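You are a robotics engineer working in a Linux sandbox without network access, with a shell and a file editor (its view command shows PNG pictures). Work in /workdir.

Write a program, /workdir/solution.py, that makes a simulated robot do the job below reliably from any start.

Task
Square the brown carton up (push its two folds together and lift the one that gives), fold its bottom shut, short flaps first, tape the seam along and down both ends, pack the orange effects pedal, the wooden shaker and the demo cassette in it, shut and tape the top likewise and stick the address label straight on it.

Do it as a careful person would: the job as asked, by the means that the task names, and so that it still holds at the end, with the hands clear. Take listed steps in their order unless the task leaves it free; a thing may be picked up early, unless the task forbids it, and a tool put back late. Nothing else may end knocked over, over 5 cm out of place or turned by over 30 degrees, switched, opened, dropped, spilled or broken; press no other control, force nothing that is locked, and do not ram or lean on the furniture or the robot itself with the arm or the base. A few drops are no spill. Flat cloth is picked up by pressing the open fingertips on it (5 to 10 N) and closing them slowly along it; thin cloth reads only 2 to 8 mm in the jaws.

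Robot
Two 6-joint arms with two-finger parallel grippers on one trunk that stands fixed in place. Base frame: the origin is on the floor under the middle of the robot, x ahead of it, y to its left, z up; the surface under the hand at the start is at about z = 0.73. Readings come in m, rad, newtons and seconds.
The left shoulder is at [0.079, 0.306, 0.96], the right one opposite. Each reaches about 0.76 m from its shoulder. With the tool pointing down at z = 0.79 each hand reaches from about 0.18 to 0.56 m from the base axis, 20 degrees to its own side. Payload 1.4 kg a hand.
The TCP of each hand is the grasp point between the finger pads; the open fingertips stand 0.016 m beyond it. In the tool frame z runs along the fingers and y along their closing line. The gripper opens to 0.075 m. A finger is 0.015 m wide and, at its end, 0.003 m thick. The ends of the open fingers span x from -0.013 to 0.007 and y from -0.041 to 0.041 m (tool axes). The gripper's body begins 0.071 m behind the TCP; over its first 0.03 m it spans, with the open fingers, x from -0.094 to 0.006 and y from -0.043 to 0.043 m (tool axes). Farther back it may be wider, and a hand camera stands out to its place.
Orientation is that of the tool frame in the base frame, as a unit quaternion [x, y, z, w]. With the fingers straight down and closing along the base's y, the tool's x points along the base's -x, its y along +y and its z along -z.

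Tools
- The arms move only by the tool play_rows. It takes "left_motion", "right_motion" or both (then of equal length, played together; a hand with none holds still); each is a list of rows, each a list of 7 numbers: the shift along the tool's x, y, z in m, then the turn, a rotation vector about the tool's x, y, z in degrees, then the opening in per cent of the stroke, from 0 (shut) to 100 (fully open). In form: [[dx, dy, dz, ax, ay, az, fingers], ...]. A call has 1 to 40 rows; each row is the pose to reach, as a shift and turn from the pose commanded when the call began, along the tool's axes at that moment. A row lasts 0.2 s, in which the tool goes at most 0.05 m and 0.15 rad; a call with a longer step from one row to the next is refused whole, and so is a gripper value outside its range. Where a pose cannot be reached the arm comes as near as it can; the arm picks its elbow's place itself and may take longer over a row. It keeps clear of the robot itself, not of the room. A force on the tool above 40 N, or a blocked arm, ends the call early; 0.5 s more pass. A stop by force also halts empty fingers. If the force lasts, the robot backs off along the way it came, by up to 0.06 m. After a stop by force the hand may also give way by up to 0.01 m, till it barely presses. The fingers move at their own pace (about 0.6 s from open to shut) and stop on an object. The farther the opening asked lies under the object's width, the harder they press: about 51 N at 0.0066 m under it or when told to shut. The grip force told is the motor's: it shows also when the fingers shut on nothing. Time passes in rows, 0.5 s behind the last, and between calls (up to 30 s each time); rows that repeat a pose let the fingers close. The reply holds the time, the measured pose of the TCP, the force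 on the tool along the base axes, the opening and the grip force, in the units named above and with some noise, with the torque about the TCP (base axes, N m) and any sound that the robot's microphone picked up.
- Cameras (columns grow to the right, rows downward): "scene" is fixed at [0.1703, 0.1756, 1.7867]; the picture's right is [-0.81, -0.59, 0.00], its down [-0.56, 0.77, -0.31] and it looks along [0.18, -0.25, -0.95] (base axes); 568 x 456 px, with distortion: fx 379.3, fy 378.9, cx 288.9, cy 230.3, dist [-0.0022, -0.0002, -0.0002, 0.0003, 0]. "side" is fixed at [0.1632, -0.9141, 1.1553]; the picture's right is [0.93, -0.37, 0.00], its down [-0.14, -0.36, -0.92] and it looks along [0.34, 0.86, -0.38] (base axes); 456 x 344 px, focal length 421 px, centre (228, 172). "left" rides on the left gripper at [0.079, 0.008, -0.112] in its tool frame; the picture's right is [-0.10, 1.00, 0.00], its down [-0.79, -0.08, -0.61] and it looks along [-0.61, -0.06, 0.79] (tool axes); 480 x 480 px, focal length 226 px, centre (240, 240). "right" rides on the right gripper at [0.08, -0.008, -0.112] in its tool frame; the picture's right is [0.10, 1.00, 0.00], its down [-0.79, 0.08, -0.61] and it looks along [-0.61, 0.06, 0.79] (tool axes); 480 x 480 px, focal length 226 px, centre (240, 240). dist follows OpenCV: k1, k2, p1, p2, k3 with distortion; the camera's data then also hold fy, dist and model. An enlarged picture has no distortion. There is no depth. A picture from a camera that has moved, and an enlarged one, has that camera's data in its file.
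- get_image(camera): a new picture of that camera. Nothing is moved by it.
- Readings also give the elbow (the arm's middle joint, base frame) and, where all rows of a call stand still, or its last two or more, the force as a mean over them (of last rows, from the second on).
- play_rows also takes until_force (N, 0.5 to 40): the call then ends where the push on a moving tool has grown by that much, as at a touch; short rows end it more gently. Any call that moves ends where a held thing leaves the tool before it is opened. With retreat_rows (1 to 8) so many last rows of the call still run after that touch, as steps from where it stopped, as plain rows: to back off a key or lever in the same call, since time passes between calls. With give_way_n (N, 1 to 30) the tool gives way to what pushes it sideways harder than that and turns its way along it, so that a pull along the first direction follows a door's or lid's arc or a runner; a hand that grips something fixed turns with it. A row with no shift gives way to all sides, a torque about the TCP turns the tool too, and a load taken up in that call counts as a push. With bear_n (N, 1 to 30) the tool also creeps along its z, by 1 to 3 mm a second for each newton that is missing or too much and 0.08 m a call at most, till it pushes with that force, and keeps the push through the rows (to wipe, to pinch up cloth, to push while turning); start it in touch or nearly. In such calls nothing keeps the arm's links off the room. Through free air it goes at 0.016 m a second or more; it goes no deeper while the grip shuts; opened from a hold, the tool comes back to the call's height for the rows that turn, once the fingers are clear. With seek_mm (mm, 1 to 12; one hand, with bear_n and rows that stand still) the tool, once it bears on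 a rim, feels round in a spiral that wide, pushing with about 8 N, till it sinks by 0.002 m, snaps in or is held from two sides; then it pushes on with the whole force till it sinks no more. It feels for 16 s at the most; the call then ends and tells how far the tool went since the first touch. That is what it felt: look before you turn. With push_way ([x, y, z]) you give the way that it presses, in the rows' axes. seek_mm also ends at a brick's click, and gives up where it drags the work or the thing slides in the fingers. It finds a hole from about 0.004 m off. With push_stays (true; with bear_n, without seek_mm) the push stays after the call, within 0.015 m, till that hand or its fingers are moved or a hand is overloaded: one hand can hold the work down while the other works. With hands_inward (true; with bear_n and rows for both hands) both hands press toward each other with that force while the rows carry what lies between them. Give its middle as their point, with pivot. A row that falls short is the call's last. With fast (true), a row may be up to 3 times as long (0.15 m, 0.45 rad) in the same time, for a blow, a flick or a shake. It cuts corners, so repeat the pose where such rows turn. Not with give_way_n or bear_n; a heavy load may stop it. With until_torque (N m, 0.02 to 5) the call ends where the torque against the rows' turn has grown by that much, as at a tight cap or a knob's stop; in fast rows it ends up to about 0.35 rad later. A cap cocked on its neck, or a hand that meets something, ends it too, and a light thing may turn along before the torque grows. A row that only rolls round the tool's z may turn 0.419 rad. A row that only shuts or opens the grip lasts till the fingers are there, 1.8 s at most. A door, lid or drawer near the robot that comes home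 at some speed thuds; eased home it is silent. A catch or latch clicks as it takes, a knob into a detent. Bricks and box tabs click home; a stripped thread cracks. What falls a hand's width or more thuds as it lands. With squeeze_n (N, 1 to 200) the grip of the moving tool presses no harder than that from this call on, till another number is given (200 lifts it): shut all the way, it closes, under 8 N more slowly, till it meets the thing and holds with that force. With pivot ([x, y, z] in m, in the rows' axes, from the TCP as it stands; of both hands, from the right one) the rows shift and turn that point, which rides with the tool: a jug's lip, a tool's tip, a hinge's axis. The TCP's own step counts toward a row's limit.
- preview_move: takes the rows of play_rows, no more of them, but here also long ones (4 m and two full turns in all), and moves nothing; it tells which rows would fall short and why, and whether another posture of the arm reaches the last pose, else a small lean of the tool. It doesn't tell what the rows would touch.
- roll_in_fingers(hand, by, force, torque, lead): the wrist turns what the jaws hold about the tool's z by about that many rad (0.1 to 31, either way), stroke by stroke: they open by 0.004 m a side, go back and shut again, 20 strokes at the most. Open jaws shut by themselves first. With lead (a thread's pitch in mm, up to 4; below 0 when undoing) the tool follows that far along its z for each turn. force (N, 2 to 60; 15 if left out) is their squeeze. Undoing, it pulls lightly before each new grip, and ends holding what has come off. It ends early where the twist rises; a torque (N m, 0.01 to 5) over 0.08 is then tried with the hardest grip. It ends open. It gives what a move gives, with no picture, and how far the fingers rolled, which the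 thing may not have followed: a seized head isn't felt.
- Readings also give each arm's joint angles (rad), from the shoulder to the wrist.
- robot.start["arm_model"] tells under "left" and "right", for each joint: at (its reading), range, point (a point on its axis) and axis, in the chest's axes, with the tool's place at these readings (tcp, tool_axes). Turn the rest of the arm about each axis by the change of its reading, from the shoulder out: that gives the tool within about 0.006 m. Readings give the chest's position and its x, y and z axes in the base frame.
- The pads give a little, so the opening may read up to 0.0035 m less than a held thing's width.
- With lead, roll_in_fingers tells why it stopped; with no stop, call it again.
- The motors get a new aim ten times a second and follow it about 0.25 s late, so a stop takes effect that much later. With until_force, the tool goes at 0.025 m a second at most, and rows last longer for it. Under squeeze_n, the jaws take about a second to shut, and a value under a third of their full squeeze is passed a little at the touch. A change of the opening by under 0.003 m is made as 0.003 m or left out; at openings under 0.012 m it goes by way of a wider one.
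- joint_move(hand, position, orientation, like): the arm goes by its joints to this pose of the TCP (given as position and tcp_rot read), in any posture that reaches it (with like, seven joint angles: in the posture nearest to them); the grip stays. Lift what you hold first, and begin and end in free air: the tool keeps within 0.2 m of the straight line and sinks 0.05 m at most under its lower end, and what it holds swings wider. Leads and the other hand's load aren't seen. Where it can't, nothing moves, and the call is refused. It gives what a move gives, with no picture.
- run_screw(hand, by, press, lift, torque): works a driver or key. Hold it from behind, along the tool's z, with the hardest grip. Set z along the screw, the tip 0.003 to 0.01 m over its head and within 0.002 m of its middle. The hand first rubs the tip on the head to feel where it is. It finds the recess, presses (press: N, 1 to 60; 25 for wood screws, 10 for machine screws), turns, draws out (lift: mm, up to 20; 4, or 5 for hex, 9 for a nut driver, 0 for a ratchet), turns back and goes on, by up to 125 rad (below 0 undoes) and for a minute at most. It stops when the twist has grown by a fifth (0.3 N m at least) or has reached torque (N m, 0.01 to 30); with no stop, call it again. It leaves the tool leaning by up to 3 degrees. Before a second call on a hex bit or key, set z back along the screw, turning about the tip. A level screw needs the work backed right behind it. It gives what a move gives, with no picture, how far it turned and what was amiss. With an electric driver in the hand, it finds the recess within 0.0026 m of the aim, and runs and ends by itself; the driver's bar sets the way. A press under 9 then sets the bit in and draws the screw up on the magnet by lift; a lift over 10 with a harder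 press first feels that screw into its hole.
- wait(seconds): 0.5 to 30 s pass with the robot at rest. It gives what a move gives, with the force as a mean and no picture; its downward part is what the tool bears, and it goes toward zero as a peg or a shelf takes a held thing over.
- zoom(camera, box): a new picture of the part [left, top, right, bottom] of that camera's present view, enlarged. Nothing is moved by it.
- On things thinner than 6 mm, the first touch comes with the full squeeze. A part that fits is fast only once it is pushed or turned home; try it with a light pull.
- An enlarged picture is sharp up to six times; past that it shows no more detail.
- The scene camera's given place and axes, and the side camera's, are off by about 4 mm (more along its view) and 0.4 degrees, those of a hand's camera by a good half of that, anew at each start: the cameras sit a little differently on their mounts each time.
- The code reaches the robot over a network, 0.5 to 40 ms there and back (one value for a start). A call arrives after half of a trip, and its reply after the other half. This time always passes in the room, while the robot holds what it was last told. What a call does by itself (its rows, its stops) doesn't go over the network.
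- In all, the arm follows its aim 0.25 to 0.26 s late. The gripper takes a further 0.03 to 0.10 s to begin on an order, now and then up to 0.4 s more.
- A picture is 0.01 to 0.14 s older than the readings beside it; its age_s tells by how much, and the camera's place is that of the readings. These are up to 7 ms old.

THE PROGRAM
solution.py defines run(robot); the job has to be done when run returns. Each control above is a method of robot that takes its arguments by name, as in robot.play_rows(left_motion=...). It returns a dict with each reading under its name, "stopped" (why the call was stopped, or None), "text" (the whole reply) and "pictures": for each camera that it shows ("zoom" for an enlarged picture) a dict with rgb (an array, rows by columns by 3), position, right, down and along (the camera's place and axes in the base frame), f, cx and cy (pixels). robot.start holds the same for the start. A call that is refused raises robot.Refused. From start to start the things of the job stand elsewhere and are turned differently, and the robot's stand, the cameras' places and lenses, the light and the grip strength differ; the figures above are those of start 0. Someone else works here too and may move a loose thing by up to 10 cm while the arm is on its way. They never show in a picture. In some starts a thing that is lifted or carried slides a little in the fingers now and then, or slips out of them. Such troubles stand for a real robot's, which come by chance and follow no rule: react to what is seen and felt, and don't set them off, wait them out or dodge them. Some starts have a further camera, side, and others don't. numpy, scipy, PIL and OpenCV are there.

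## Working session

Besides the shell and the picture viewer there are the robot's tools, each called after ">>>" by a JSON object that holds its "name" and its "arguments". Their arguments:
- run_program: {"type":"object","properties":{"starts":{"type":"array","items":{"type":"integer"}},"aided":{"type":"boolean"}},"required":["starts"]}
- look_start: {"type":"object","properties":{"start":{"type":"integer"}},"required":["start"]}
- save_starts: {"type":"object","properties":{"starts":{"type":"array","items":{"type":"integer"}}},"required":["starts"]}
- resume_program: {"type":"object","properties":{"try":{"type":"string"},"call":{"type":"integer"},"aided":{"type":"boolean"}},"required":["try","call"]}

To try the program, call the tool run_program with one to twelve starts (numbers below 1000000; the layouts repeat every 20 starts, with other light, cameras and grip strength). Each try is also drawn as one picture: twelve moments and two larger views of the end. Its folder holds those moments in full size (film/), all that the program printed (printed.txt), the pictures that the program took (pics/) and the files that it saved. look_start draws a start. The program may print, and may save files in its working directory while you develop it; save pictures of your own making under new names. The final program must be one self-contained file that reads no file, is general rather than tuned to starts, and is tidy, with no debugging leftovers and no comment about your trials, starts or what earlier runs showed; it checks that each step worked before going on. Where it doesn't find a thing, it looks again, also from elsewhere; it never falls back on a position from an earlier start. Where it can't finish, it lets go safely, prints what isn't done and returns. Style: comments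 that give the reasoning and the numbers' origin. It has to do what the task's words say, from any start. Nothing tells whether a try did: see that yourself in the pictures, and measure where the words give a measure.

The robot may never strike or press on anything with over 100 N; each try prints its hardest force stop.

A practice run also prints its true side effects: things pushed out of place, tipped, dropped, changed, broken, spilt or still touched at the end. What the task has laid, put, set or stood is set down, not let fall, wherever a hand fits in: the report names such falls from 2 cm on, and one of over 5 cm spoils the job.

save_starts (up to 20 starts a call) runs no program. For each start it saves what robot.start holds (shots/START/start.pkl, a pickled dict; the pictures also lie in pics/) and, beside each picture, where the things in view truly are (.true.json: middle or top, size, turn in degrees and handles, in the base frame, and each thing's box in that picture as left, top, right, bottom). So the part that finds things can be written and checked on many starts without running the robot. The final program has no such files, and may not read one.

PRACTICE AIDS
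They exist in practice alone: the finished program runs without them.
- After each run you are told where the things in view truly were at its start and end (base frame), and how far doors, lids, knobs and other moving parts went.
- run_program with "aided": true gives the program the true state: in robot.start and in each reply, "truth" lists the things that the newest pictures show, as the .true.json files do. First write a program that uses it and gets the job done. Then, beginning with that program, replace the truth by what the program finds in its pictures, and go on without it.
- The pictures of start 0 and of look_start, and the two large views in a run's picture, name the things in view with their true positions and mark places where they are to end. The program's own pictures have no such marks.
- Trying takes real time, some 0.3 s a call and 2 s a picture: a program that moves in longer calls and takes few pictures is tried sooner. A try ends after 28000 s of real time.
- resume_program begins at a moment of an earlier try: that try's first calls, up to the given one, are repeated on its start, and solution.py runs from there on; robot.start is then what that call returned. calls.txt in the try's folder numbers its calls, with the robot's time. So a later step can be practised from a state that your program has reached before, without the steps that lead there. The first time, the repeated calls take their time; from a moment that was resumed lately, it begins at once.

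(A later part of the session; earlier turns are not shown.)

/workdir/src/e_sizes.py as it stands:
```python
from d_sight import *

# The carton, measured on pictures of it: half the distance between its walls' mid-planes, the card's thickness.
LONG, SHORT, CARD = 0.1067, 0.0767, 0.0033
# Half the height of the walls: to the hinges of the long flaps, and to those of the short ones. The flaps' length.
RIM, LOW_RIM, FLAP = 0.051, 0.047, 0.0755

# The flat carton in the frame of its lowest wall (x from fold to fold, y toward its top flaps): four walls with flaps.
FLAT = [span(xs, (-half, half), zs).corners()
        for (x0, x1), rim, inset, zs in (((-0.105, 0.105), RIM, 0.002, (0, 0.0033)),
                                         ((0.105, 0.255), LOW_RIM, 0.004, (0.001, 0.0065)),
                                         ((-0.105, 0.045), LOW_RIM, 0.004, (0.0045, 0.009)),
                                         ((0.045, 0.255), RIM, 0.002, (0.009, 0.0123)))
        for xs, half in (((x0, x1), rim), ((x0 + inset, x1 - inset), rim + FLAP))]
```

```bash
cd /workdir; cat src/f_look.py src/g_things.py
```

```text
from e_sizes import *

EDGES = [(i, j) for i in range(8) for j in range(i) if np.abs(CUBE[i] - CUBE[j]).sum() == 2]


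def sample(image, pixels):
    return ndimage.map_coordinates(image, pixels.T[::-1], order=1, mode="nearest")


def outline(view, boxes):
    """Points, 6 mm apart, on those edges of the boxes that make up their outline in this view."""
    points = np.vstack([np.linspace(box[i], box[j], int(np.linalg.norm(box[i] - box[j]) / 0.006) + 2)[1:-1]
                        for box in boxes for i, j in EDGES])
    pixels = view.pixel(points)
    seen = ((pixels > 3) & (pixels < view.size - 4)).all(1)
    inside = cv2.erode(silhouette(view, boxes, 2), np.ones((3, 3), np.uint8))
    column, row = (2 * pixels[seen] + 0.5).round().astype(int).T
    return points[seen][inside[row, column] == 0]


def border_map(picture):
    """Each pixel's signed distance from the border between card and bench, and where that means something."""
    card, bench = (ndimage.binary_opening(picture.evidence(name) > 0) for name in ("card", "bench"))
    distance = ndimage.distance_transform_edt(~card) - ndimage.distance_transform_edt(~bench)
    known = ndimage.binary_erosion(ndimage.binary_closing(card | bench, iterations=2), iterations=3)
    return cv2.GaussianBlur(distance, (0, 0), 0.8), known.astype(float)


class Looker(Mover):
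    """A body with eyes: takes pictures, gets out of their way and calibrates itself."""

    def __init__(self, robot):
        super().__init__(robot)
        self.lens = {camera: robot.start["pictures"][camera] for camera in self.mounts}
        self.first = {h: self.joints(h) for h in HANDS}
        self.tints = {}

    def expected(self, camera):
        """The view that a camera has just now (with an old picture in it)."""
        view = View(self.lens[camera], self.mounts[camera])
        if camera in HANDS:
            view.pose = self.pose(camera) * self.mounts[camera] * CAMERA[camera]
        return view

    def shoot(self, camera, points=None):
        """A camera's picture as it comes; with `points`, of the part that holds them, enlarged."""
        if points is None:
            return self.call("get_image", camera=camera)["pictures"][camera]
        view = self.expected(camera)
        pixels = np.clip(view.pixel(points), 20, view.size - 20)
        box = np.r_[pixels.min(0) - 20, pixels.max(0) + 20]
        return self.call("zoom", camera=camera, box=box.tolist())["pictures"]["zoom"]

    def develop(self, camera, data):
        """A picture that was taken with the arms where they are now, ready for use."""
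        view = self.view(camera, data)
        hulls = [block.corners() for block in self.trunk[:1]]
        for h in HANDS:
            parts = robot_hulls(self.arm[h], self.joints(h), self.width(h))
            hulls += parts[:3] if h == camera else parts
        ahead = [hull[(hull - view.pose.p) @ view.pose.R[:, 2] > 0.01] for hull in hulls]
        if camera not in self.tints:
            self.tints[camera] = bench_tint(view.rgb)
        return Picture(view, self.tints[camera], silhouette(view, [hull for hull in ahead if len(hull)]))

    def look(self, camera="scene", points=None):
        return self.develop(camera, self.shoot(camera, points))

    def sight_lines(self, points):
        """The scene camera's lines of sight to these points, as an obstacle."""
        eye = self.expected("scene").pose.p
        along = np.arange(0, 0.62, 0.03)[:, None, None]
        return Cloud("view", sized((points + along * unit(eye - points)).reshape(-1, 3), 0.01))

    def park(self, hand, obstacles, points=None):
        """Draw a hand back beside its shoulder, where it hides the least of `points` from the scene camera."""
        arm, side = self.arm[hand], 1 if hand == "left" else -1
        poses = Pose.stack([by_tip(arm.base + r * heading(side * azimuth) + rise * UP,
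                                   sin(lean) * heading(side * azimuth) - cos(lean) * UP, -heading(side * (azimuth + roll)))
                            for r, lean in ((0.17, 20), (0.22, 25), (0.27, 45), (0.33, 60)) for rise in (0.02, 0.07)
                            for azimuth in (0, 20, 40, 60, 80) for roll in (-45, 0, 45)])
        q = arm.solve(poses)[0]
        score = np.minimum(self.ease(hand, poses, list(obstacles) + [self.other(hand)]), 0.8)
        score -= 0.03 * np.linalg.norm(q - self.joints(hand), axis=1)
        if points is not None:
            score += 10 * np.minimum(clearance(arm_balls(arm, q, self.carried(hand)), [self.sight_lines(points)]), 0.02)
        self.travel(hand, poses[int(score.argmax())], obstacles)

    def clear_view(self, points, obstacles, hands=HANDS):
        """Park the hands that stand between the scene camera and these points."""
        for h in hands:
            if clearance(arm_balls(self.arm[h], self.joints(h), self.carried(h)), [self.sight_lines(points)]) < 0.01:
                self.park(h, obstacles, points)

    def viewpoints(self, hand, point, obstacles, count):
        """Poses that show a point to the hand's camera, with the joints' angles as unlike as can be."""
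        axes = orientations(80)
        camera = Pose(R=axes) * CAMERA[hand]
        # The fingers cover the lower part of the picture, so the point goes a little above its middle.
        line = unit(camera.R[..., 2] - 0.3 * camera.R[..., 1])
        poses = Pose(np.vstack([point - far * line - camera.p for far in (0.25, 0.33)]), np.vstack([axes, axes]))
        poses = poses[np.tile(camera.R[:, 2, 2], 2) < -0.5]
        ease = self.ease(hand, poses, list(obstacles) + [self.other(hand)], (), 0.0)
        poses = poses[ease >= min(0.6, np.sort(ease)[-count])]
        q = self.arm[hand].solve(poses)[0]
        chosen = [0]
        for _ in range(count):
            unlike = np.linalg.norm((q[:, None] - q[chosen]) * vec(2, 1, 1, 1, 1, 0.7), axis=-1).min(1)
            chosen.append(int(unlike.argmax()))
        return [poses[i] for i in sorted(chosen[1:], key=lambda i: q[i, 5])]

    def calibrate(self, place, shots):
        """Find the errors of both arms and the three cameras from (camera, joints, picture) of the flat carton.

        The flat carton is a target of known size that lies on the bench, roughly at `place` (x, y, degrees).
        Returns its exact place and the share of its outline that then fits within 1.5 pixels.
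        """
        # Likely errors: six joint zeros and the base's shift and turn for each arm, each camera's mount, the carton.
        arm_mean = np.r_[vec(0, 0.6, 0, 0, 0, 0) * DEG, 0, 0, 0, 0, -0.9 * DEG, 0]
        arm_spread = np.r_[vec(0.5, 0.4, 0.4, 2.2, 2, 3) * DEG, [0.012] * 3, [0.3 * DEG] * 3]
        mean = np.r_[arm_mean, arm_mean, np.zeros(18), place]
        spread = np.r_[arm_spread, arm_spread, np.tile([0.0025] * 3 + [0.25 * DEG] * 3, 2),
                       0.004, 0.004, 0.008, [0.4 * DEG] * 3, 0.03, 0.03, 3]
        angles = {h: np.array([self.first[h]] + [q for camera, q, _ in shots if camera == h]) for h in HANDS}
        told = {h: self.read[h].chain(angles[h])[0] for h in HANDS}
        maps = [border_map(picture) for _, _, picture in shots]

        def apply(x):
            """Take these errors as true; returns the carton's frame and the tools' errors at the start."""
            p = mean + spread * x
            self.mounts["scene"] = slight(p[36:42], np.array(self.lens["scene"]["position"]))
            corrections, off = {"scene": itertools.repeat(self.mounts["scene"])}, []
            for k, h in enumerate(HANDS):
                self.arm[h] = self.read[h].corrected(p[12 * k:12 * k + 12])
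                self.mounts[h] = slight(p[24 + 6 * k:30 + 6 * k], CAMERA[h].p)
                true = self.arm[h].chain(angles[h])[0]
                moved = true * self.mounts[h] * told[h].inv()
                corrections[h] = iter([moved[i] for i in range(1, len(moved.p))])
                off.append(true.p[0] - told[h].p[0])
            for camera, _, picture in shots:
                picture.view.pose = next(corrections[camera]) * picture.view.given
            return flat_pose(*p[42:]), np.concatenate(off)

        def misses(x):
            frame, off = apply(x)
            gaps = [sample(distance, picture.view.pixel(frame(points)))
                    for (_, _, picture), (distance, _), points in zip(shots, maps, outlines)]
            return np.concatenate(gaps), off

        def residuals(x):
            gaps, off = misses(x)
            # Far misses count little. Neighbouring points err alike, so about ten of them make one measurement.
            # The robot's readings are true within 2 mm in the pose that it starts in.
            return np.r_[np.sign(gaps) * np.sqrt(np.log1p((gaps / scale) ** 2) / 3), x, off / 0.002]

        x = np.zeros(len(mean))
        for scale in (16, 8, 4, 2, 1, 1):
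            frame = apply(x)[0]
            outlines = []
            for (_, _, picture), (_, known) in zip(shots, maps):
                points = outline(picture.view, [frame(box) for box in FLAT])
                outlines.append(frame.inv()(points[sample(known, picture.view.pixel(points)) > 0.9]))
            x = optimize.least_squares(residuals, x, diff_step=None, max_nfev=8, ftol=1e-3).x
        return (mean + spread * x)[42:], float(np.mean(np.abs(misses(x)[0]) < 1.5))
from f_look import *


def disc(x, y, radius, z0, z1):
    rim = vec(x, y, 0) + radius * heading(np.arange(0, 360, 15))
    return np.vstack([rim + z0 * UP, rim + z1 * UP])


def upright(length, width, height):
    return span((-length / 2, length / 2), (-width / 2, width / 2), (0, height))


def place_of(frame):
    return np.r_[frame.p[:2], bearing(frame.R[:, 0])]


class Thing:
    """A rigid thing, known by its colours and its shape. Its frame has z up and lies on the bench.

    The first colour is its own mark; the others are further ones, or what its edges blur into.
    `hulls` are the convex parts that have these colours, `blocks` all that it fills.
    """

    def __init__(self, name, colours, hulls, blocks):
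        self.name, self.colours, self.hulls, self.blocks = name, colours, hulls, blocks
        self.frame = None

    def shape(self, frame=None):
        return [(frame or self.frame)(hull) for hull in self.hulls]

    def solid(self, frame=None):
        return [block.within(frame or self.frame, self.name) for block in self.blocks]

    def middle(self):
        return np.vstack(self.shape()).mean(0)

    def evidence(self, picture, ignore):
        """Evidence of the thing's colours, with its print and knobs filled in and the `ignore` hulls left out."""
        evidence = picture.evidence(*self.colours)
        if ignore:
            evidence = evidence * (silhouette(picture.view, ignore) == 0)
        inside = ndimage.binary_fill_holes(evidence > 0) & (picture.evidence("bench") <= 0)
        return np.where(inside, np.abs(evidence), evidence)

    def fit(self, pictures, guess, ignore=(), steps=(0.012, 0.012, 10), rounds=3):
        """The best place near `guess` (x, y, degrees), and how well it matches in the best picture."""
        maps = [self.evidence(picture, ignore) for picture in pictures]

        def score(place):
            shape = self.shape(flat_pose(*place))
            return sum(covered(picture.view, evidence, shape) for picture, evidence in zip(pictures, maps))

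        place = best_fit(score, guess, steps, rounds)
        shape = self.shape(flat_pose(*place))
        return place, max(agreement(picture.view, evidence, shape) for picture, evidence in zip(pictures, maps))

    def candidates(self, picture, allowed, ignore=()):
        """(place, match) wherever the picture may show the thing, the best first; allowed(point) limits the search."""
        view, evidence, found = picture.view, self.evidence(picture, ignore), []
        middle, mark = np.vstack(self.hulls).mean(0), picture.evidence(self.colours[0]) > 0
        for pixels in blobs(ndimage.binary_opening(evidence > 0), 12)[:25]:
            point = view.hit(pixels.mean(0), BENCH + middle[2])
            if not allowed(point) or mark[pixels[:, 1], pixels[:, 0]].mean() < 0.08:
                continue
            places = [np.r_[(point - turn(UP, angle) @ middle)[:2], angle] for angle in range(0, 360, 20)]
            shapes = [self.shape(flat_pose(*place)) for place in places]
            if 0.2 < len(pixels) / (silhouette(view, shapes[0]).sum() + 1) < 4:
                best = places[int(np.argmax([covered(view, evidence, shape) for shape in shapes]))]
                found.append(self.fit([picture], best, ignore, rounds=2))
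        return sorted(found, key=lambda pair: -pair[1])

    def hints(self, picture, allowed, ignore=()):
        """Points where a coarse picture has specks of the thing's own colour, the largest first."""
        mark = (picture.evidence(self.colours[0]) > 0) & (self.evidence(picture, ignore) != 0)
        points = [picture.view.hit(pixels.mean(0), BENCH + 0.03) for pixels in blobs(ndimage.binary_dilation(mark, iterations=2), 30)]
        return [point for point in points if allowed(point)]


class Flap:
    """A flap of the standing carton: the middle of its hinge, its wall's outward normal, the hinge's direction."""

    def __init__(self, hinge, out):
        self.hinge, self.out, self.along = hinge, out, np.cross(UP, out)

    def direction(self, angle):
        """From the hinge to the free edge, with the flap folded inward by this angle."""
        return UP * cos(angle) - self.out * sin(angle)

    def normal(self, angle):
        return self.direction(angle - 90)

    def point(self, angle, radius, off=0.0):
        return self.hinge + radius * self.direction(angle) + off * self.normal(angle)


class Carton(Thing):
    """The carton: flat, lying on a long wall with its open end toward the robot, or standing with that end up.

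    Its frame has x along the long walls, to the right. It lies under the lower wall's middle, or the standing
    carton's. The sides are 0 and 1 (short; left and right) and 2 and 3 (long; lower or near, and upper or far).
    """

    def __init__(self):
        super().__init__("carton", ("card",), FLAT, [span((-0.105, 0.255), (-0.127, 0.127), (0, 0.013))])
        self.stance, self.shear = "flat", 2.0
        self.flaps, self.sealed = np.zeros(4), False  # the angles at the end being worked on; the other end's state

    def depth(self):
        """From the middle of the walls to the end that isn't being worked on."""
        return RIM + (CARD / 2 if self.sealed else FLAP)

    def panels(self, shear=None, flaps=None):
        """In the carton's frame: the four walls, the four flaps, and those of the other end."""
        shear, flaps = self.shear if shear is None else shear, self.flaps if flaps is None else flaps
        across, tube = heading(shear), Pose(self.depth() * UP)
        if self.stance != "standing":
            tube = Pose((SHORT * across[0], 0, SHORT * across[1] + CARD / 2), turn(vec(1, 0, 0), 90))
        sides = [(s * vec(LONG, 0, 0), s * across, SHORT, LOW_RIM, 0.071) for s in (-1, 1)]
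        sides += [(s * SHORT * across, -s * vec(1, 0, 0), LONG, RIM, 0.103) for s in (-1, 1)]
        walls, ends = [], ([], [])
        for (middle, along, half, rim, flap_half), angle in zip(sides, flaps):
            out = np.cross(along, UP)
            walls.append(Block("wall", tube * Pose(middle, np.column_stack([out, along, UP])), (CARD, 2 * half, 2 * rim)))
            for end, way, bend in zip(ends, (UP, -UP), (angle, 90.0 * self.sealed)):
                line = way * cos(bend) - out * sin(bend)
                frame = Pose(middle + rim * way + FLAP / 2 * line, np.column_stack([np.cross(along, line), along, line]))
                end.append(Block("flap", tube * frame, (CARD, 2 * flap_half, FLAP)))
        return walls + ends[0] + ends[1]

    def reshape(self, **state):
        self.__dict__.update(state)
        self.hulls = [panel.corners() for panel in self.panels()]
        points = np.vstack(self.hulls)
        self.blocks = [span(*np.column_stack([points.min(0), points.max(0)]))]

    def parts(self, which=range(8), **state):
        """Some of the panels, in the base frame."""
        panels = self.panels(**state)
        return [panels[k].within(self.frame) for k in which]

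    def body(self):
        """The standing carton up to its rim."""
        return upright(2 * LONG + CARD, 2 * SHORT + CARD, self.depth() + RIM + CARD / 2).within(self.frame, "carton")

    def flap(self, side, frame=None):
        wall = self.panels()[side].within(frame or self.frame)
        return Flap(wall.frame(0, 0, wall.half[2]), wall.frame.R[:, 0])

    def track(self, picture, ignore):
        """Fit place and shear to a picture, near where they were; returns how well that matches."""
        if self.stance == "flat":
            place, match = self.fit([picture], place_of(self.frame), ignore)
        else:
            evidence = self.evidence(picture, ignore)

            def shape(x):
                return [flat_pose(*x[:3])(panel.corners()) for panel in self.panels(x[3])]

            x = best_fit(lambda x: covered(picture.view, evidence, shape(x)), np.r_[place_of(self.frame), self.shear],
                         (0.02, 0.02, 8, 8 * (not self.sealed)), 4)
            place, match = x[:3], agreement(picture.view, evidence, shape(x))
            if match > 0.8:
                self.reshape(shear=x[3])
        if match > 0.8:
            self.frame = flat_pose(*place)
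        return match


def the_things():
    """The things of the job, with their sizes as measured on pictures. The long side of each is its x."""
    pedal = Thing("effects pedal", ("orange", "tape", "yellow"), [upright(0.092, 0.039, 0.031).corners()], [upright(0.092, 0.04, 0.039)])
    bar = np.array([(x, 0.0185 * cos(a), 0.018 + 0.0185 * sin(a)) for x in (-0.05, 0.05) for a in range(0, 360, 15)])
    bar[:, 1:] = np.clip((bar[:, 1:] - (0, 0.018)) * 1.13, -0.018, 0.018) + (0, 0.018)  # a square with round corners
    shaker = Thing("shaker", ("wood", "card"), [bar], [upright(0.1, 0.036, 0.036)])
    box = upright(0.109, 0.017, 0.07)
    cassette = Thing("cassette", ("blue", "yellow"), [box.corners()], [box])
    # The tape gun lies on its side, its handle toward -x and its roller at the far end.
    handle = span((-0.153, -0.023), (-0.029, -0.005), (0.013, 0.045))
    gun = Thing("tape gun", ("red", "tape", "orange"), [disc(0.036, 0.009, 0.054, 0.005, 0.053), handle.corners()],
                [handle, span((-0.018, 0.09), (-0.045, 0.063), (0, 0.058)), span((0.09, 0.155), (-0.065, -0.005), (0, 0.058))])
    # The label lies on its feeder, 75 mm high, and stands out 23 mm over the front (toward -x).
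    sheet = span((-0.057, 0.057), (-0.038, 0.038), (0.0745, 0.0755))
    label = Thing("label", ("white",), [sheet.corners()], [span((-0.034, 0.086), (-0.06, 0.06), (0, 0.075)), sheet])
    return {thing.name: thing for thing in (Carton(), pedal, cassette, gun, label, shaker)}


class Ground:
    """The bench seen from above on a 5 mm grid: its extent, and what else stands on it."""

    STEP = 0.005

    def __init__(self, picture, known):
        xs, ys = np.meshgrid(np.arange(0, 1, self.STEP), np.arange(-0.9, 0.7, self.STEP), indexing="ij")
        self.points = np.stack([xs, ys, 0 * xs + BENCH], -1)
        pixels = picture.view.pixel(self.points).astype(np.float32)

        def from_above(mask):
            return cv2.remap(mask.astype(np.uint8), pixels[..., 0], pixels[..., 1], cv2.INTER_NEAREST) > 0

        green = ndimage.binary_opening(from_above(picture.evidence("bench") > 0), iterations=2)
        patches = blobs(green, 400)
        self.rim = cv2.convexHull(np.vstack([self.at(patch) for patch in patches]))[:, 0].astype(float)
        mine = cv2.dilate(silhouette(picture.view, known), np.ones((7, 7), np.uint8)) if known else 0
        unknown = ~green & from_above(~picture.hidden & (mine == 0)) & (self.depth(self.points) > 0.01)
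        white = ndimage.binary_closing(from_above(picture.evidence("white") > 0) & unknown, iterations=3)
        self.blocks = [self.sign(self.at(patch)) for patch in blobs(ndimage.binary_opening(white, iterations=2), 500)]
        for patch in blobs(ndimage.binary_opening(unknown & ~ndimage.binary_fill_holes(white), iterations=1), 20):
            (x, y), size, angle = cv2.minAreaRect(self.at(patch))
            if len(patch) < 6000 and not any(block.distance(vec(x, y, BENCH)) < 0.1 for block in self.blocks if block.name == "sign"):
                # The parts of other jobs are low: none of those within reach is over 6 cm.
                self.blocks.append(upright(size[0] + self.STEP, size[1] + self.STEP, 0.06).within(flat_pose(x, y, angle), "part"))

    def at(self, patch):
        return self.points[patch[:, 1], patch[:, 0], :2].astype(np.float32)

    @staticmethod
    def sign(points):
        """An instruction sheet that stands on its longest edge facing the robot: 0.3 m high, leaning back 30 degrees."""
        rim = cv2.approxPolyDP(cv2.convexHull(points), 0.012, True)[:, 0].astype(float)
        sides = np.roll(rim, -1, 0) - rim
        k = int(np.argmax(-sides[:, 1]))
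        frame = flat_pose(*(rim[k] + sides[k] / 2), bearing(sides[k]) + 90)
        width = np.linalg.norm(sides[k]) / 2 + 0.01
        return span((0, 0.15), (-width, width), (-0.05, 0.31)).within(frame * Pose(R=turn(vec(0, 1, 0), 30)), "sign")

    def depth(self, points):
        """How far points lie inside the bench's rim."""
        sides = unit(np.roll(self.rim, -1, 0) - self.rim)
        inward = np.stack([-sides[:, 1], sides[:, 0]], -1)
        return (points[..., :2] @ inward.T - dot(self.rim, inward)).min(-1)
```

```bash
cd /workdir; cat src/h_survey.py src/j_handle.py
```

```text
from g_things import *

BENCH_TOP = span((0.0, 1.2), (-1.0, 1.0), (BENCH - 0.3, BENCH), "bench")
# Before the things are known, the arms keep above all that may lie on the bench.
UNKNOWN = span((0.0, 1.2), (-1.0, 1.0), (BENCH - 0.3, BENCH + 0.09), "low things")
# The part of the bench on which the job's things may lie.
WORK_AREA = np.array([(x, y, BENCH) for x in np.linspace(0.25, 0.65, 6) for y in np.linspace(-0.55, 0.25, 11)])


def around(point, radius):
    return point + radius * heading(np.arange(0, 360, 45))


class Surveyor(Looker):
    """A robot that finds the job's things and keeps track of them."""

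    def __init__(self, robot):
        super().__init__(robot)
        self.things = the_things()
        self.carton = self.things["carton"]
        self.ground = Ground(self.develop("scene", self.lens["scene"]), [])

    def on_bench(self, *but):
        return [thing for thing in self.things.values() if thing.frame is not None and thing not in but]

    def obstacles(self, *but):
        """All that the arms must keep off, but for the things named."""
        return [BENCH_TOP] + self.ground.blocks + [block for thing in self.on_bench(*but) for block in thing.solid()]

    def possible(self, point):
        """Whether one of the job's things can be at this point: on the bench, within reach, not in a sign."""
        signs = [block for block in self.ground.blocks if block.name == "sign"]
        return self.ground.depth(point) > -0.02 and -0.75 < point[1] < 0.35 and clearance(sized(point, 0)[None], signs) > 0

    def search(self, thing, obstacles):
        """Find a thing with the scene camera: where it was, where its colour shows, and then all over the bench."""
        others = [hull for other in self.on_bench(thing) for hull in other.shape()]
        radius = 0.07 + np.ptp(np.vstack(thing.hulls), axis=0).max() / 2

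        def spots():
            if thing.frame is not None:
                self.clear_view(np.vstack(thing.shape()), obstacles)
                yield thing.middle()
            self.clear_view(WORK_AREA, obstacles)
            yield from thing.hints(self.look(), self.possible, others)[:10]
            yield from (vec(x, y, BENCH) for x in (0.22, 0.37, 0.52, 0.67) for y in np.arange(-0.55, 0.3, 0.16))

        for spot in spots():
            found = thing.candidates(self.look("scene", around(spot, radius)), self.possible, others)
            if found and found[0][1] > 0.5:
                close = self.look("scene", np.vstack(thing.shape(flat_pose(*found[0][0]))))
                place, match = thing.fit([close], found[0][0], others, (0.005, 0.005, 4))
                if match > 0.65:
                    thing.frame = flat_pose(*place)
                    return True
        return False

    def search_by_hand(self, thing, obstacles):
        """Look for a thing with the hands' cameras, which see behind what hides it from the scene camera."""
        others = [hull for other in self.on_bench(thing) for hull in other.shape()]
        spots = [] if thing.frame is None else [thing.middle()]
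        for spot in spots + [vec(0.4, y, BENCH) for y in (-0.15, 0.1, -0.4)]:
            hand = HANDS[int(spot[1] < -0.05)]
            for pose in self.viewpoints(hand, spot, obstacles + [UNKNOWN], 3):
                self.travel(hand, pose, obstacles + [UNKNOWN])
                self.wait()
                picture = self.look(hand)
                found = thing.candidates(picture, self.possible, others)
                if found and found[0][1] > 0.6:
                    thing.frame = flat_pose(*thing.fit([picture], found[0][0], others, (0.005, 0.005, 4))[0])
                    return True
            self.park(hand, obstacles + [UNKNOWN])
        return False

    def find(self, thing, obstacles=None):
        obstacles = self.obstacles() if obstacles is None else obstacles
        if not (self.search(thing, obstacles) or self.search_by_hand(thing, obstacles)):
            raise Failed(f"the {thing.name} is not to be seen")
        # Carton and label look the same when turned half round; the one lies with x to the right, the other with x ahead.
        if thing is self.carton and thing.frame.R[1, 0] > 0 or thing.name == "label" and thing.frame.R[0, 0] < 0:
            thing.frame = thing.frame.turned(UP, 180, thing.middle())

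    def track(self):
        """Look where the carton has got to."""
        carton = self.carton
        points = np.vstack([around(corner, 0.04) for corner in carton.solid()[0].corners()])
        self.clear_view(np.vstack([np.vstack(carton.shape())[::3], carton.middle()]), self.obstacles())
        others = [hull for other in self.on_bench(carton) for hull in other.shape()]
        if carton.track(self.look("scene", points), others) < 0.8:
            self.find(carton)
            carton.track(self.look("scene", np.vstack(carton.shape())), others)

    def survey(self):
        """Calibrate arms and cameras on the flat carton, then find everything."""
        flat = self.carton
        for h in HANDS:
            self.park(h, [UNKNOWN] + self.ground.blocks, WORK_AREA)
        self.move({h: [0.0] for h in HANDS})
        self.ground = Ground(self.look(), [])
        rough = [UNKNOWN] + self.ground.blocks
        for _ in range(3):
            self.find(flat, rough)
            before, shots = flat.frame, []
            for h in HANDS:
                for pose in self.viewpoints(h, flat.middle(), rough, 6):
                    self.travel(h, pose, rough)
                    self.wait()
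                    shots.append((h, self.joints(h), self.look(h)))
                self.park(h, rough, WORK_AREA)
            self.find(flat, rough)
            if before.gap(flat.frame)[0] > 0.004:
                continue  # someone has moved it in between
            shots.append(("scene", None, self.look("scene", np.vstack(flat.shape()))))
            told = {h: self.read[h].chain(self.arm[h].solve(self.cmd[h])[0])[0] for h in HANDS}
            place, share = self.calibrate(place_of(flat.frame), shots)
            self.cmd = {h: self.correction(h, self.read[h].solve(told[h])[0]) * told[h] for h in HANDS}
            if share > 0.5:
                break
        else:
            raise Failed("the cameras could not be calibrated")
        flat.frame = flat_pose(*place)
        for thing in list(self.things.values())[1:]:
            self.find(thing, rough)
        self.clear_view(WORK_AREA, rough)
        self.ground = Ground(self.look(), [block.corners() for thing in self.on_bench() for block in thing.solid()])
from h_survey import *

LOOSE = ("effects pedal", "shaker", "cassette", "tape gun")
GUN_WEIGHT, GUN_MIDDLE = 4.3, vec(0.025, 0, 0.029)  # N, as the arm feels it; where that acts in the gun's frame


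def comfort(ease):
    """The worth of an ease: it falls steeply under a quarter (5 degrees to a joint's stop, or 8 mm of room)."""
    return np.minimum(4 * ease, 0.8 + 0.8 * ease)


def gun_grasp(flipped, lean=15.0):
    """On the handle near the roll, deep enough for the pads to bear the gun's moment; flipped: camera to the roller."""
    along = xyz(sin(lean), 0, -cos(lean))
    return Pose(vec(-0.055, -0.017, 0.029) + 0.006 * along, aim(along, vec(1 if flipped else -1, 0, 0)))


def grasps(thing):
    """Ways to take a thing from above, across its width: the tool in the thing's frame, and how much each is liked.

    A lean along the thing leaves the pads flat on it. A lean across it (the last array) tips the thing.
    """
    if thing.name == "tape gun":
        lean = vec(0, 15, 30)
        return gun_grasp(False, lean), -np.abs(lean - 15) / 100, 0 * lean
    height = thing.hulls[0][:, 2].max()
    lean, across, side = grid(np.arange(-45, 46, 15), np.arange(-40, 41, 10), (-1, 1))
    along = xyz(sin(lean), 0, -cos(lean))
    tool = tipped(vec(0, 0, max(height - 0.028, 0.006)), aim(along, xyz(side, 0, 0)))
    return tool, -np.abs(lean) / 300 - np.abs(across) / 40, across


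def tipping(thing, degrees):
    """A thing's frame, tipped about one of its long lower edges."""
    edge = xyz(0, -np.sign(degrees) * thing.blocks[0].half[1], 0)
    return Pose(edge, turn(vec(1, 0, 0), degrees)) * Pose(-edge)


class Handler(Surveyor):
    """Touching, taking and putting down."""

    def __init__(self, robot):
        super().__init__(robot)
        self.held = {}  # hand: (thing, the tool in the thing's frame)
        self.zone = []  # the room that the work on the carton will need

    def pressing(self, hand, pose, force):
        """The command for fingertips that are at `pose` and exert `force`."""
        return self.arm[hand].pushing(pose, (force, pose(0, 0, TIP)))

    def tip(self, hand):
        return self.pose(hand)(0, 0, TIP)

    def settle(self, hand, pose, command=None):
        """Go to a pose in free air, and take out the 2 to 4 mm that the joints' friction leaves."""
        self.glide({hand: command or pose}, speed=0.08, hold=1)
        for _ in range(2):
            miss = pose.p - self.pose(hand).p
            if np.linalg.norm(miss) < 0.0015:
                break
            self.glide({hand: self.cmd[hand].moved(np.clip(miss, -0.008, 0.008))}, hold=1)

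    def land(self, hand, pose):
        """Set the fingertips down on what should lie at `pose`; returns how much higher it does."""
        for depth in (0.012, 0.02, 0.028):  # the arm gives about 2 mm to a newton
            self.move({hand: pose.moved(-depth * UP)}, speed=0.06)
            if self.force(hand)[2] > 3:
                break
        return (self.tip(hand) - pose(0, 0, TIP))[2]

    def fixed(self):
        return self.obstacles(self.carton, *(self.things[name] for name in LOOSE))[1:]

    def rate(self, stations, far):
        """The ease of each of several plans; a station is (hand, its pose in each plan, opening, what it works on)."""
        return np.min([np.minimum(self.ease(hand, poses, far, [BENCH_TOP] + near, opening), 1.0)
                       for hand, poses, opening, near in stations], 0)

    def styles_for(self, stations, count, liking):
        """For each of `count` plans, the style that suits one hand best; stations(plans, styles) gives its poses."""
        plan, style = grid(np.arange(count), np.arange(len(liking)))
        own = stations(plan, style)
        ease = self.rate(own, self.fixed())
        roomy = self.rate(own, self.obstacles(self.carton)[1:]) > np.minimum(0.3, ease - 0.01)
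        return (comfort(ease) + liking[style] + 0.8 * roomy).reshape(count, -1).argmax(1)

    def arrange(self, stations, liking, swept=None):
        """Choose one of the plans for some work on the carton, and put aside the loose things that are in its way.

        `swept` holds, for each plan, the balls that the carton goes through.
        """
        def scores(far):
            ease = self.rate(stations, far)
            return ease if swept is None else np.minimum(ease, clearance(swept, far + self.trunk) / 0.03)

        loose = [thing for thing in self.on_bench() if thing.name in LOOSE]
        alone = scores(self.fixed())
        each = [scores(thing.solid()) for thing in loose]
        blocking = np.array([ease < np.minimum(0.3, alone) for ease in each]).reshape(len(loose), len(alone))
        ease = np.min([alone] + [np.where(blocks, 1, own) for blocks, own in zip(blocking, each)], 0)
        k = int((comfort(ease) + liking - 0.8 * blocking.sum(0)).argmax())
        log("arrange", k, round(ease[k], 2), [t.name for t, b in zip(loose, blocking[:, k]) if b])  #D
        log("  ", [round(float(self.rate([(h, p[k], w, n)], self.fixed())), 2) for h, p, w, n in stations])  #D
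        if ease[k] < 0:
            raise Failed("there is no room for the hands")
        balls = [arm_balls(self.arm[h], self.arm[h].solve(poses[k])[0], self.carried(h, w)) for h, poses, w, _ in stations]
        way = Cloud("work", np.vstack(balls + ([] if swept is None else [swept[k]])))
        for thing, blocks in zip(loose, blocking[:, k]):
            if blocks:
                self.put_aside(thing, [way] + self.zone)
        return k

    def ways_to_take(self, hand, thing, choices=None):
        """(score, tool in the thing's frame, tool in the base frame) of the grasps that this hand has room for."""
        tools, liking, across = choices or grasps(thing)
        poses = thing.frame * tipping(thing, across) * tools
        opening = self.opening_for(thing)
        ease = self.rate([(hand, pose, opening, []) for pose in (poses, poses * Pose(-0.06 * UP))], self.obstacles(thing)[1:])
        scores = np.minimum(3 * ease, 0.8 + ease) + liking
        return [(scores[k], tools[k], poses[k]) for k in np.argsort(-scores) if ease[k] > 0.08]

    @staticmethod
    def opening_for(thing):
        return min(2 * thing.blocks[0].half[1] + 0.03, 0.075)

    def confirm(self, hand, thing):
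        """See with a hand's camera whether a thing still lies where it did; if not, it is looked for anew."""
        others = [hull for other in self.on_bench(thing) for hull in other.shape()]
        place, match = thing.fit([self.look(hand)], place_of(thing.frame), others, (0.008, 0.008, 5))
        far, angle = thing.frame.gap(flat_pose(*place))
        log("confirm", thing.name, round(match, 2), np.round((place - place_of(thing.frame)) * (1000, 1000, 1), 1))  #D
        if match > 0.55 and far < 0.008 and angle < 6 * DEG:
            return True
        self.find(thing)
        return False

    def take(self, hand, thing, tool, pose):
        """Grasp a thing at `pose` and lift it a little. False if it has been moved or wasn't caught."""
        above = pose * Pose(-0.06 * UP)
        self.move({hand: [self.opening_for(thing)]})
        self.travel(hand, above, self.obstacles())
        self.settle(hand, above)
        if not self.confirm(hand, thing):
            return False
        self.move({hand: self.cmd[hand] * Pose(0.06 * UP)}, speed=0.08, hold=1)
        self.move({hand: [0.0]}, hold=4, squeeze_n=200)
        self.held[hand] = (thing, tool)
        self.load[hand] = placed(np.vstack([block.balls(min(block.half.min(), 0.016)) for block in thing.blocks]), tool.inv())
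        self.last_seen, thing.frame = thing.frame, None
        self.move({hand: self.bearing_load(hand, pose.moved(0.03 * UP))}, speed=0.06, hold=1)
        self.check_hold(hand)
        return True

    def bearing_load(self, hand, pose, *loads):
        """The command for a hand that holds something; only the gun is heavy enough to bend the arm."""
        thing, tool = self.held[hand]
        weight = GUN_WEIGHT if thing.name == "tape gun" else 0.5
        return self.arm[hand].pushing(pose, (weight * UP, (pose * tool.inv())(GUN_MIDDLE)), *loads)

    def check_hold(self, hand):
        if self.width(hand) < 0.01:
            raise Slipped(f"the {self.held[hand][0].name} is not in the hand")

    def let_go(self, hand, frame):
        thing, _ = self.held.pop(hand)
        thing.frame, self.load[hand] = frame, np.zeros((0, 4))

    def put(self, hand, frame):
        """Set what a hand holds down on the bench."""
        thing, tool = self.held[hand]
        pose = frame * tool
        self.travel(hand, self.bearing_load(hand, pose.moved(0.035 * UP)), self.obstacles(), speed=0.15)
        self.check_hold(hand)
        self.settle(hand, pose.moved(0.012 * UP), self.bearing_load(hand, pose.moved(0.012 * UP)))
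        self.move({hand: pose.moved(-0.004 * UP)}, speed=0.04, hold=1)
        self.move({hand: [self.opening_for(thing)]}, hold=3)
        self.let_go(hand, frame)
        self.glide({hand: pose * Pose(-0.06 * UP)}, speed=0.1)

    def free_places(self, thing, keep_off):
        """Frames, on a 2 cm grid, where a thing lies well on the bench and has room around it."""
        frames = flat_pose(*grid(np.arange(0.2, 0.7, 0.02), np.arange(-0.66, 0.32, 0.02), np.arange(-90, 91, 15)))
        middle = frames(thing.blocks[-1 if len(thing.blocks) == 1 else 1].frame.p)
        frames = frames[self.ground.depth(middle) > 0.06]
        balls = placed(np.vstack([block.balls(0.025) for block in thing.blocks]), frames)
        free = clearance(balls, self.obstacles(thing)[1:] + self.trunk) > 0.012
        return frames[free][clearance(balls[free], keep_off) > 0.01]

    def shift(self, thing, frames, liking, hands=HANDS):
        """Move a thing to one of these frames, as one hand can do best; again if it slips or is moved."""
        for _ in range(4):
            plans, far = [], self.obstacles(thing)[1:]
            for hand in hands:
                for score, tool, pose in self.ways_to_take(hand, thing)[:6]:
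                    reach = np.flatnonzero(self.arm[hand].solve(frames * tool)[1] > 0.1)
                    reach = reach[np.argsort(-liking[reach])[:150]]
                    if len(reach):
                        poses = frames[reach] * tool
                        ease = self.rate([(hand, p, self.opening_for(thing), []) for p in (poses, poses.moved(0.04 * UP))], far)
                        total = np.minimum(3 * ease, 1.2) + liking[reach]
                        plans.append((score + total.max(), hand, tool, pose, frames[reach[total.argmax()]]))
            if not plans:
                raise Failed(f"the {thing.name} can't be moved")
            score, hand, tool, pose, frame = max(plans, key=lambda plan: plan[0])
            log("shift", thing.name, hand, round(score, 2), place_of(thing.frame), place_of(frame))  #D
            try:
                if not self.take(hand, thing, tool, pose):
                    continue
                self.put(hand, frame)
            except Slipped:
                self.lost(hand)
                continue
            return self.find(thing)
        raise Failed(f"the {thing.name} could not be moved")

    def lost(self, hand):
        """After a slip: free the hand and find the thing again."""
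        thing, tool = self.held[hand]
        below = place_of(self.pose(hand) * tool.inv())
        self.let_go(hand, flat_pose(*below))
        self.glide({hand: [0.075, self.pose(hand).moved(0.04 * UP)]}, speed=0.1)
        self.find(thing)

    def put_aside(self, thing, keep_off):
        frames = self.free_places(thing, keep_off)
        self.shift(thing, frames, self.liking_for(thing, frames))

    def liking_for(self, thing, frames):
        """Places nearby are liked, and for the gun those from which it can be taken for taping."""
        liking = -3 * np.linalg.norm(frames.p - thing.frame.p, axis=1)
        if thing.name == "tape gun":
            liking += 10 * np.minimum(self.arm["right"].solve(frames * gun_grasp(True))[1], 0.2)
        return liking
```

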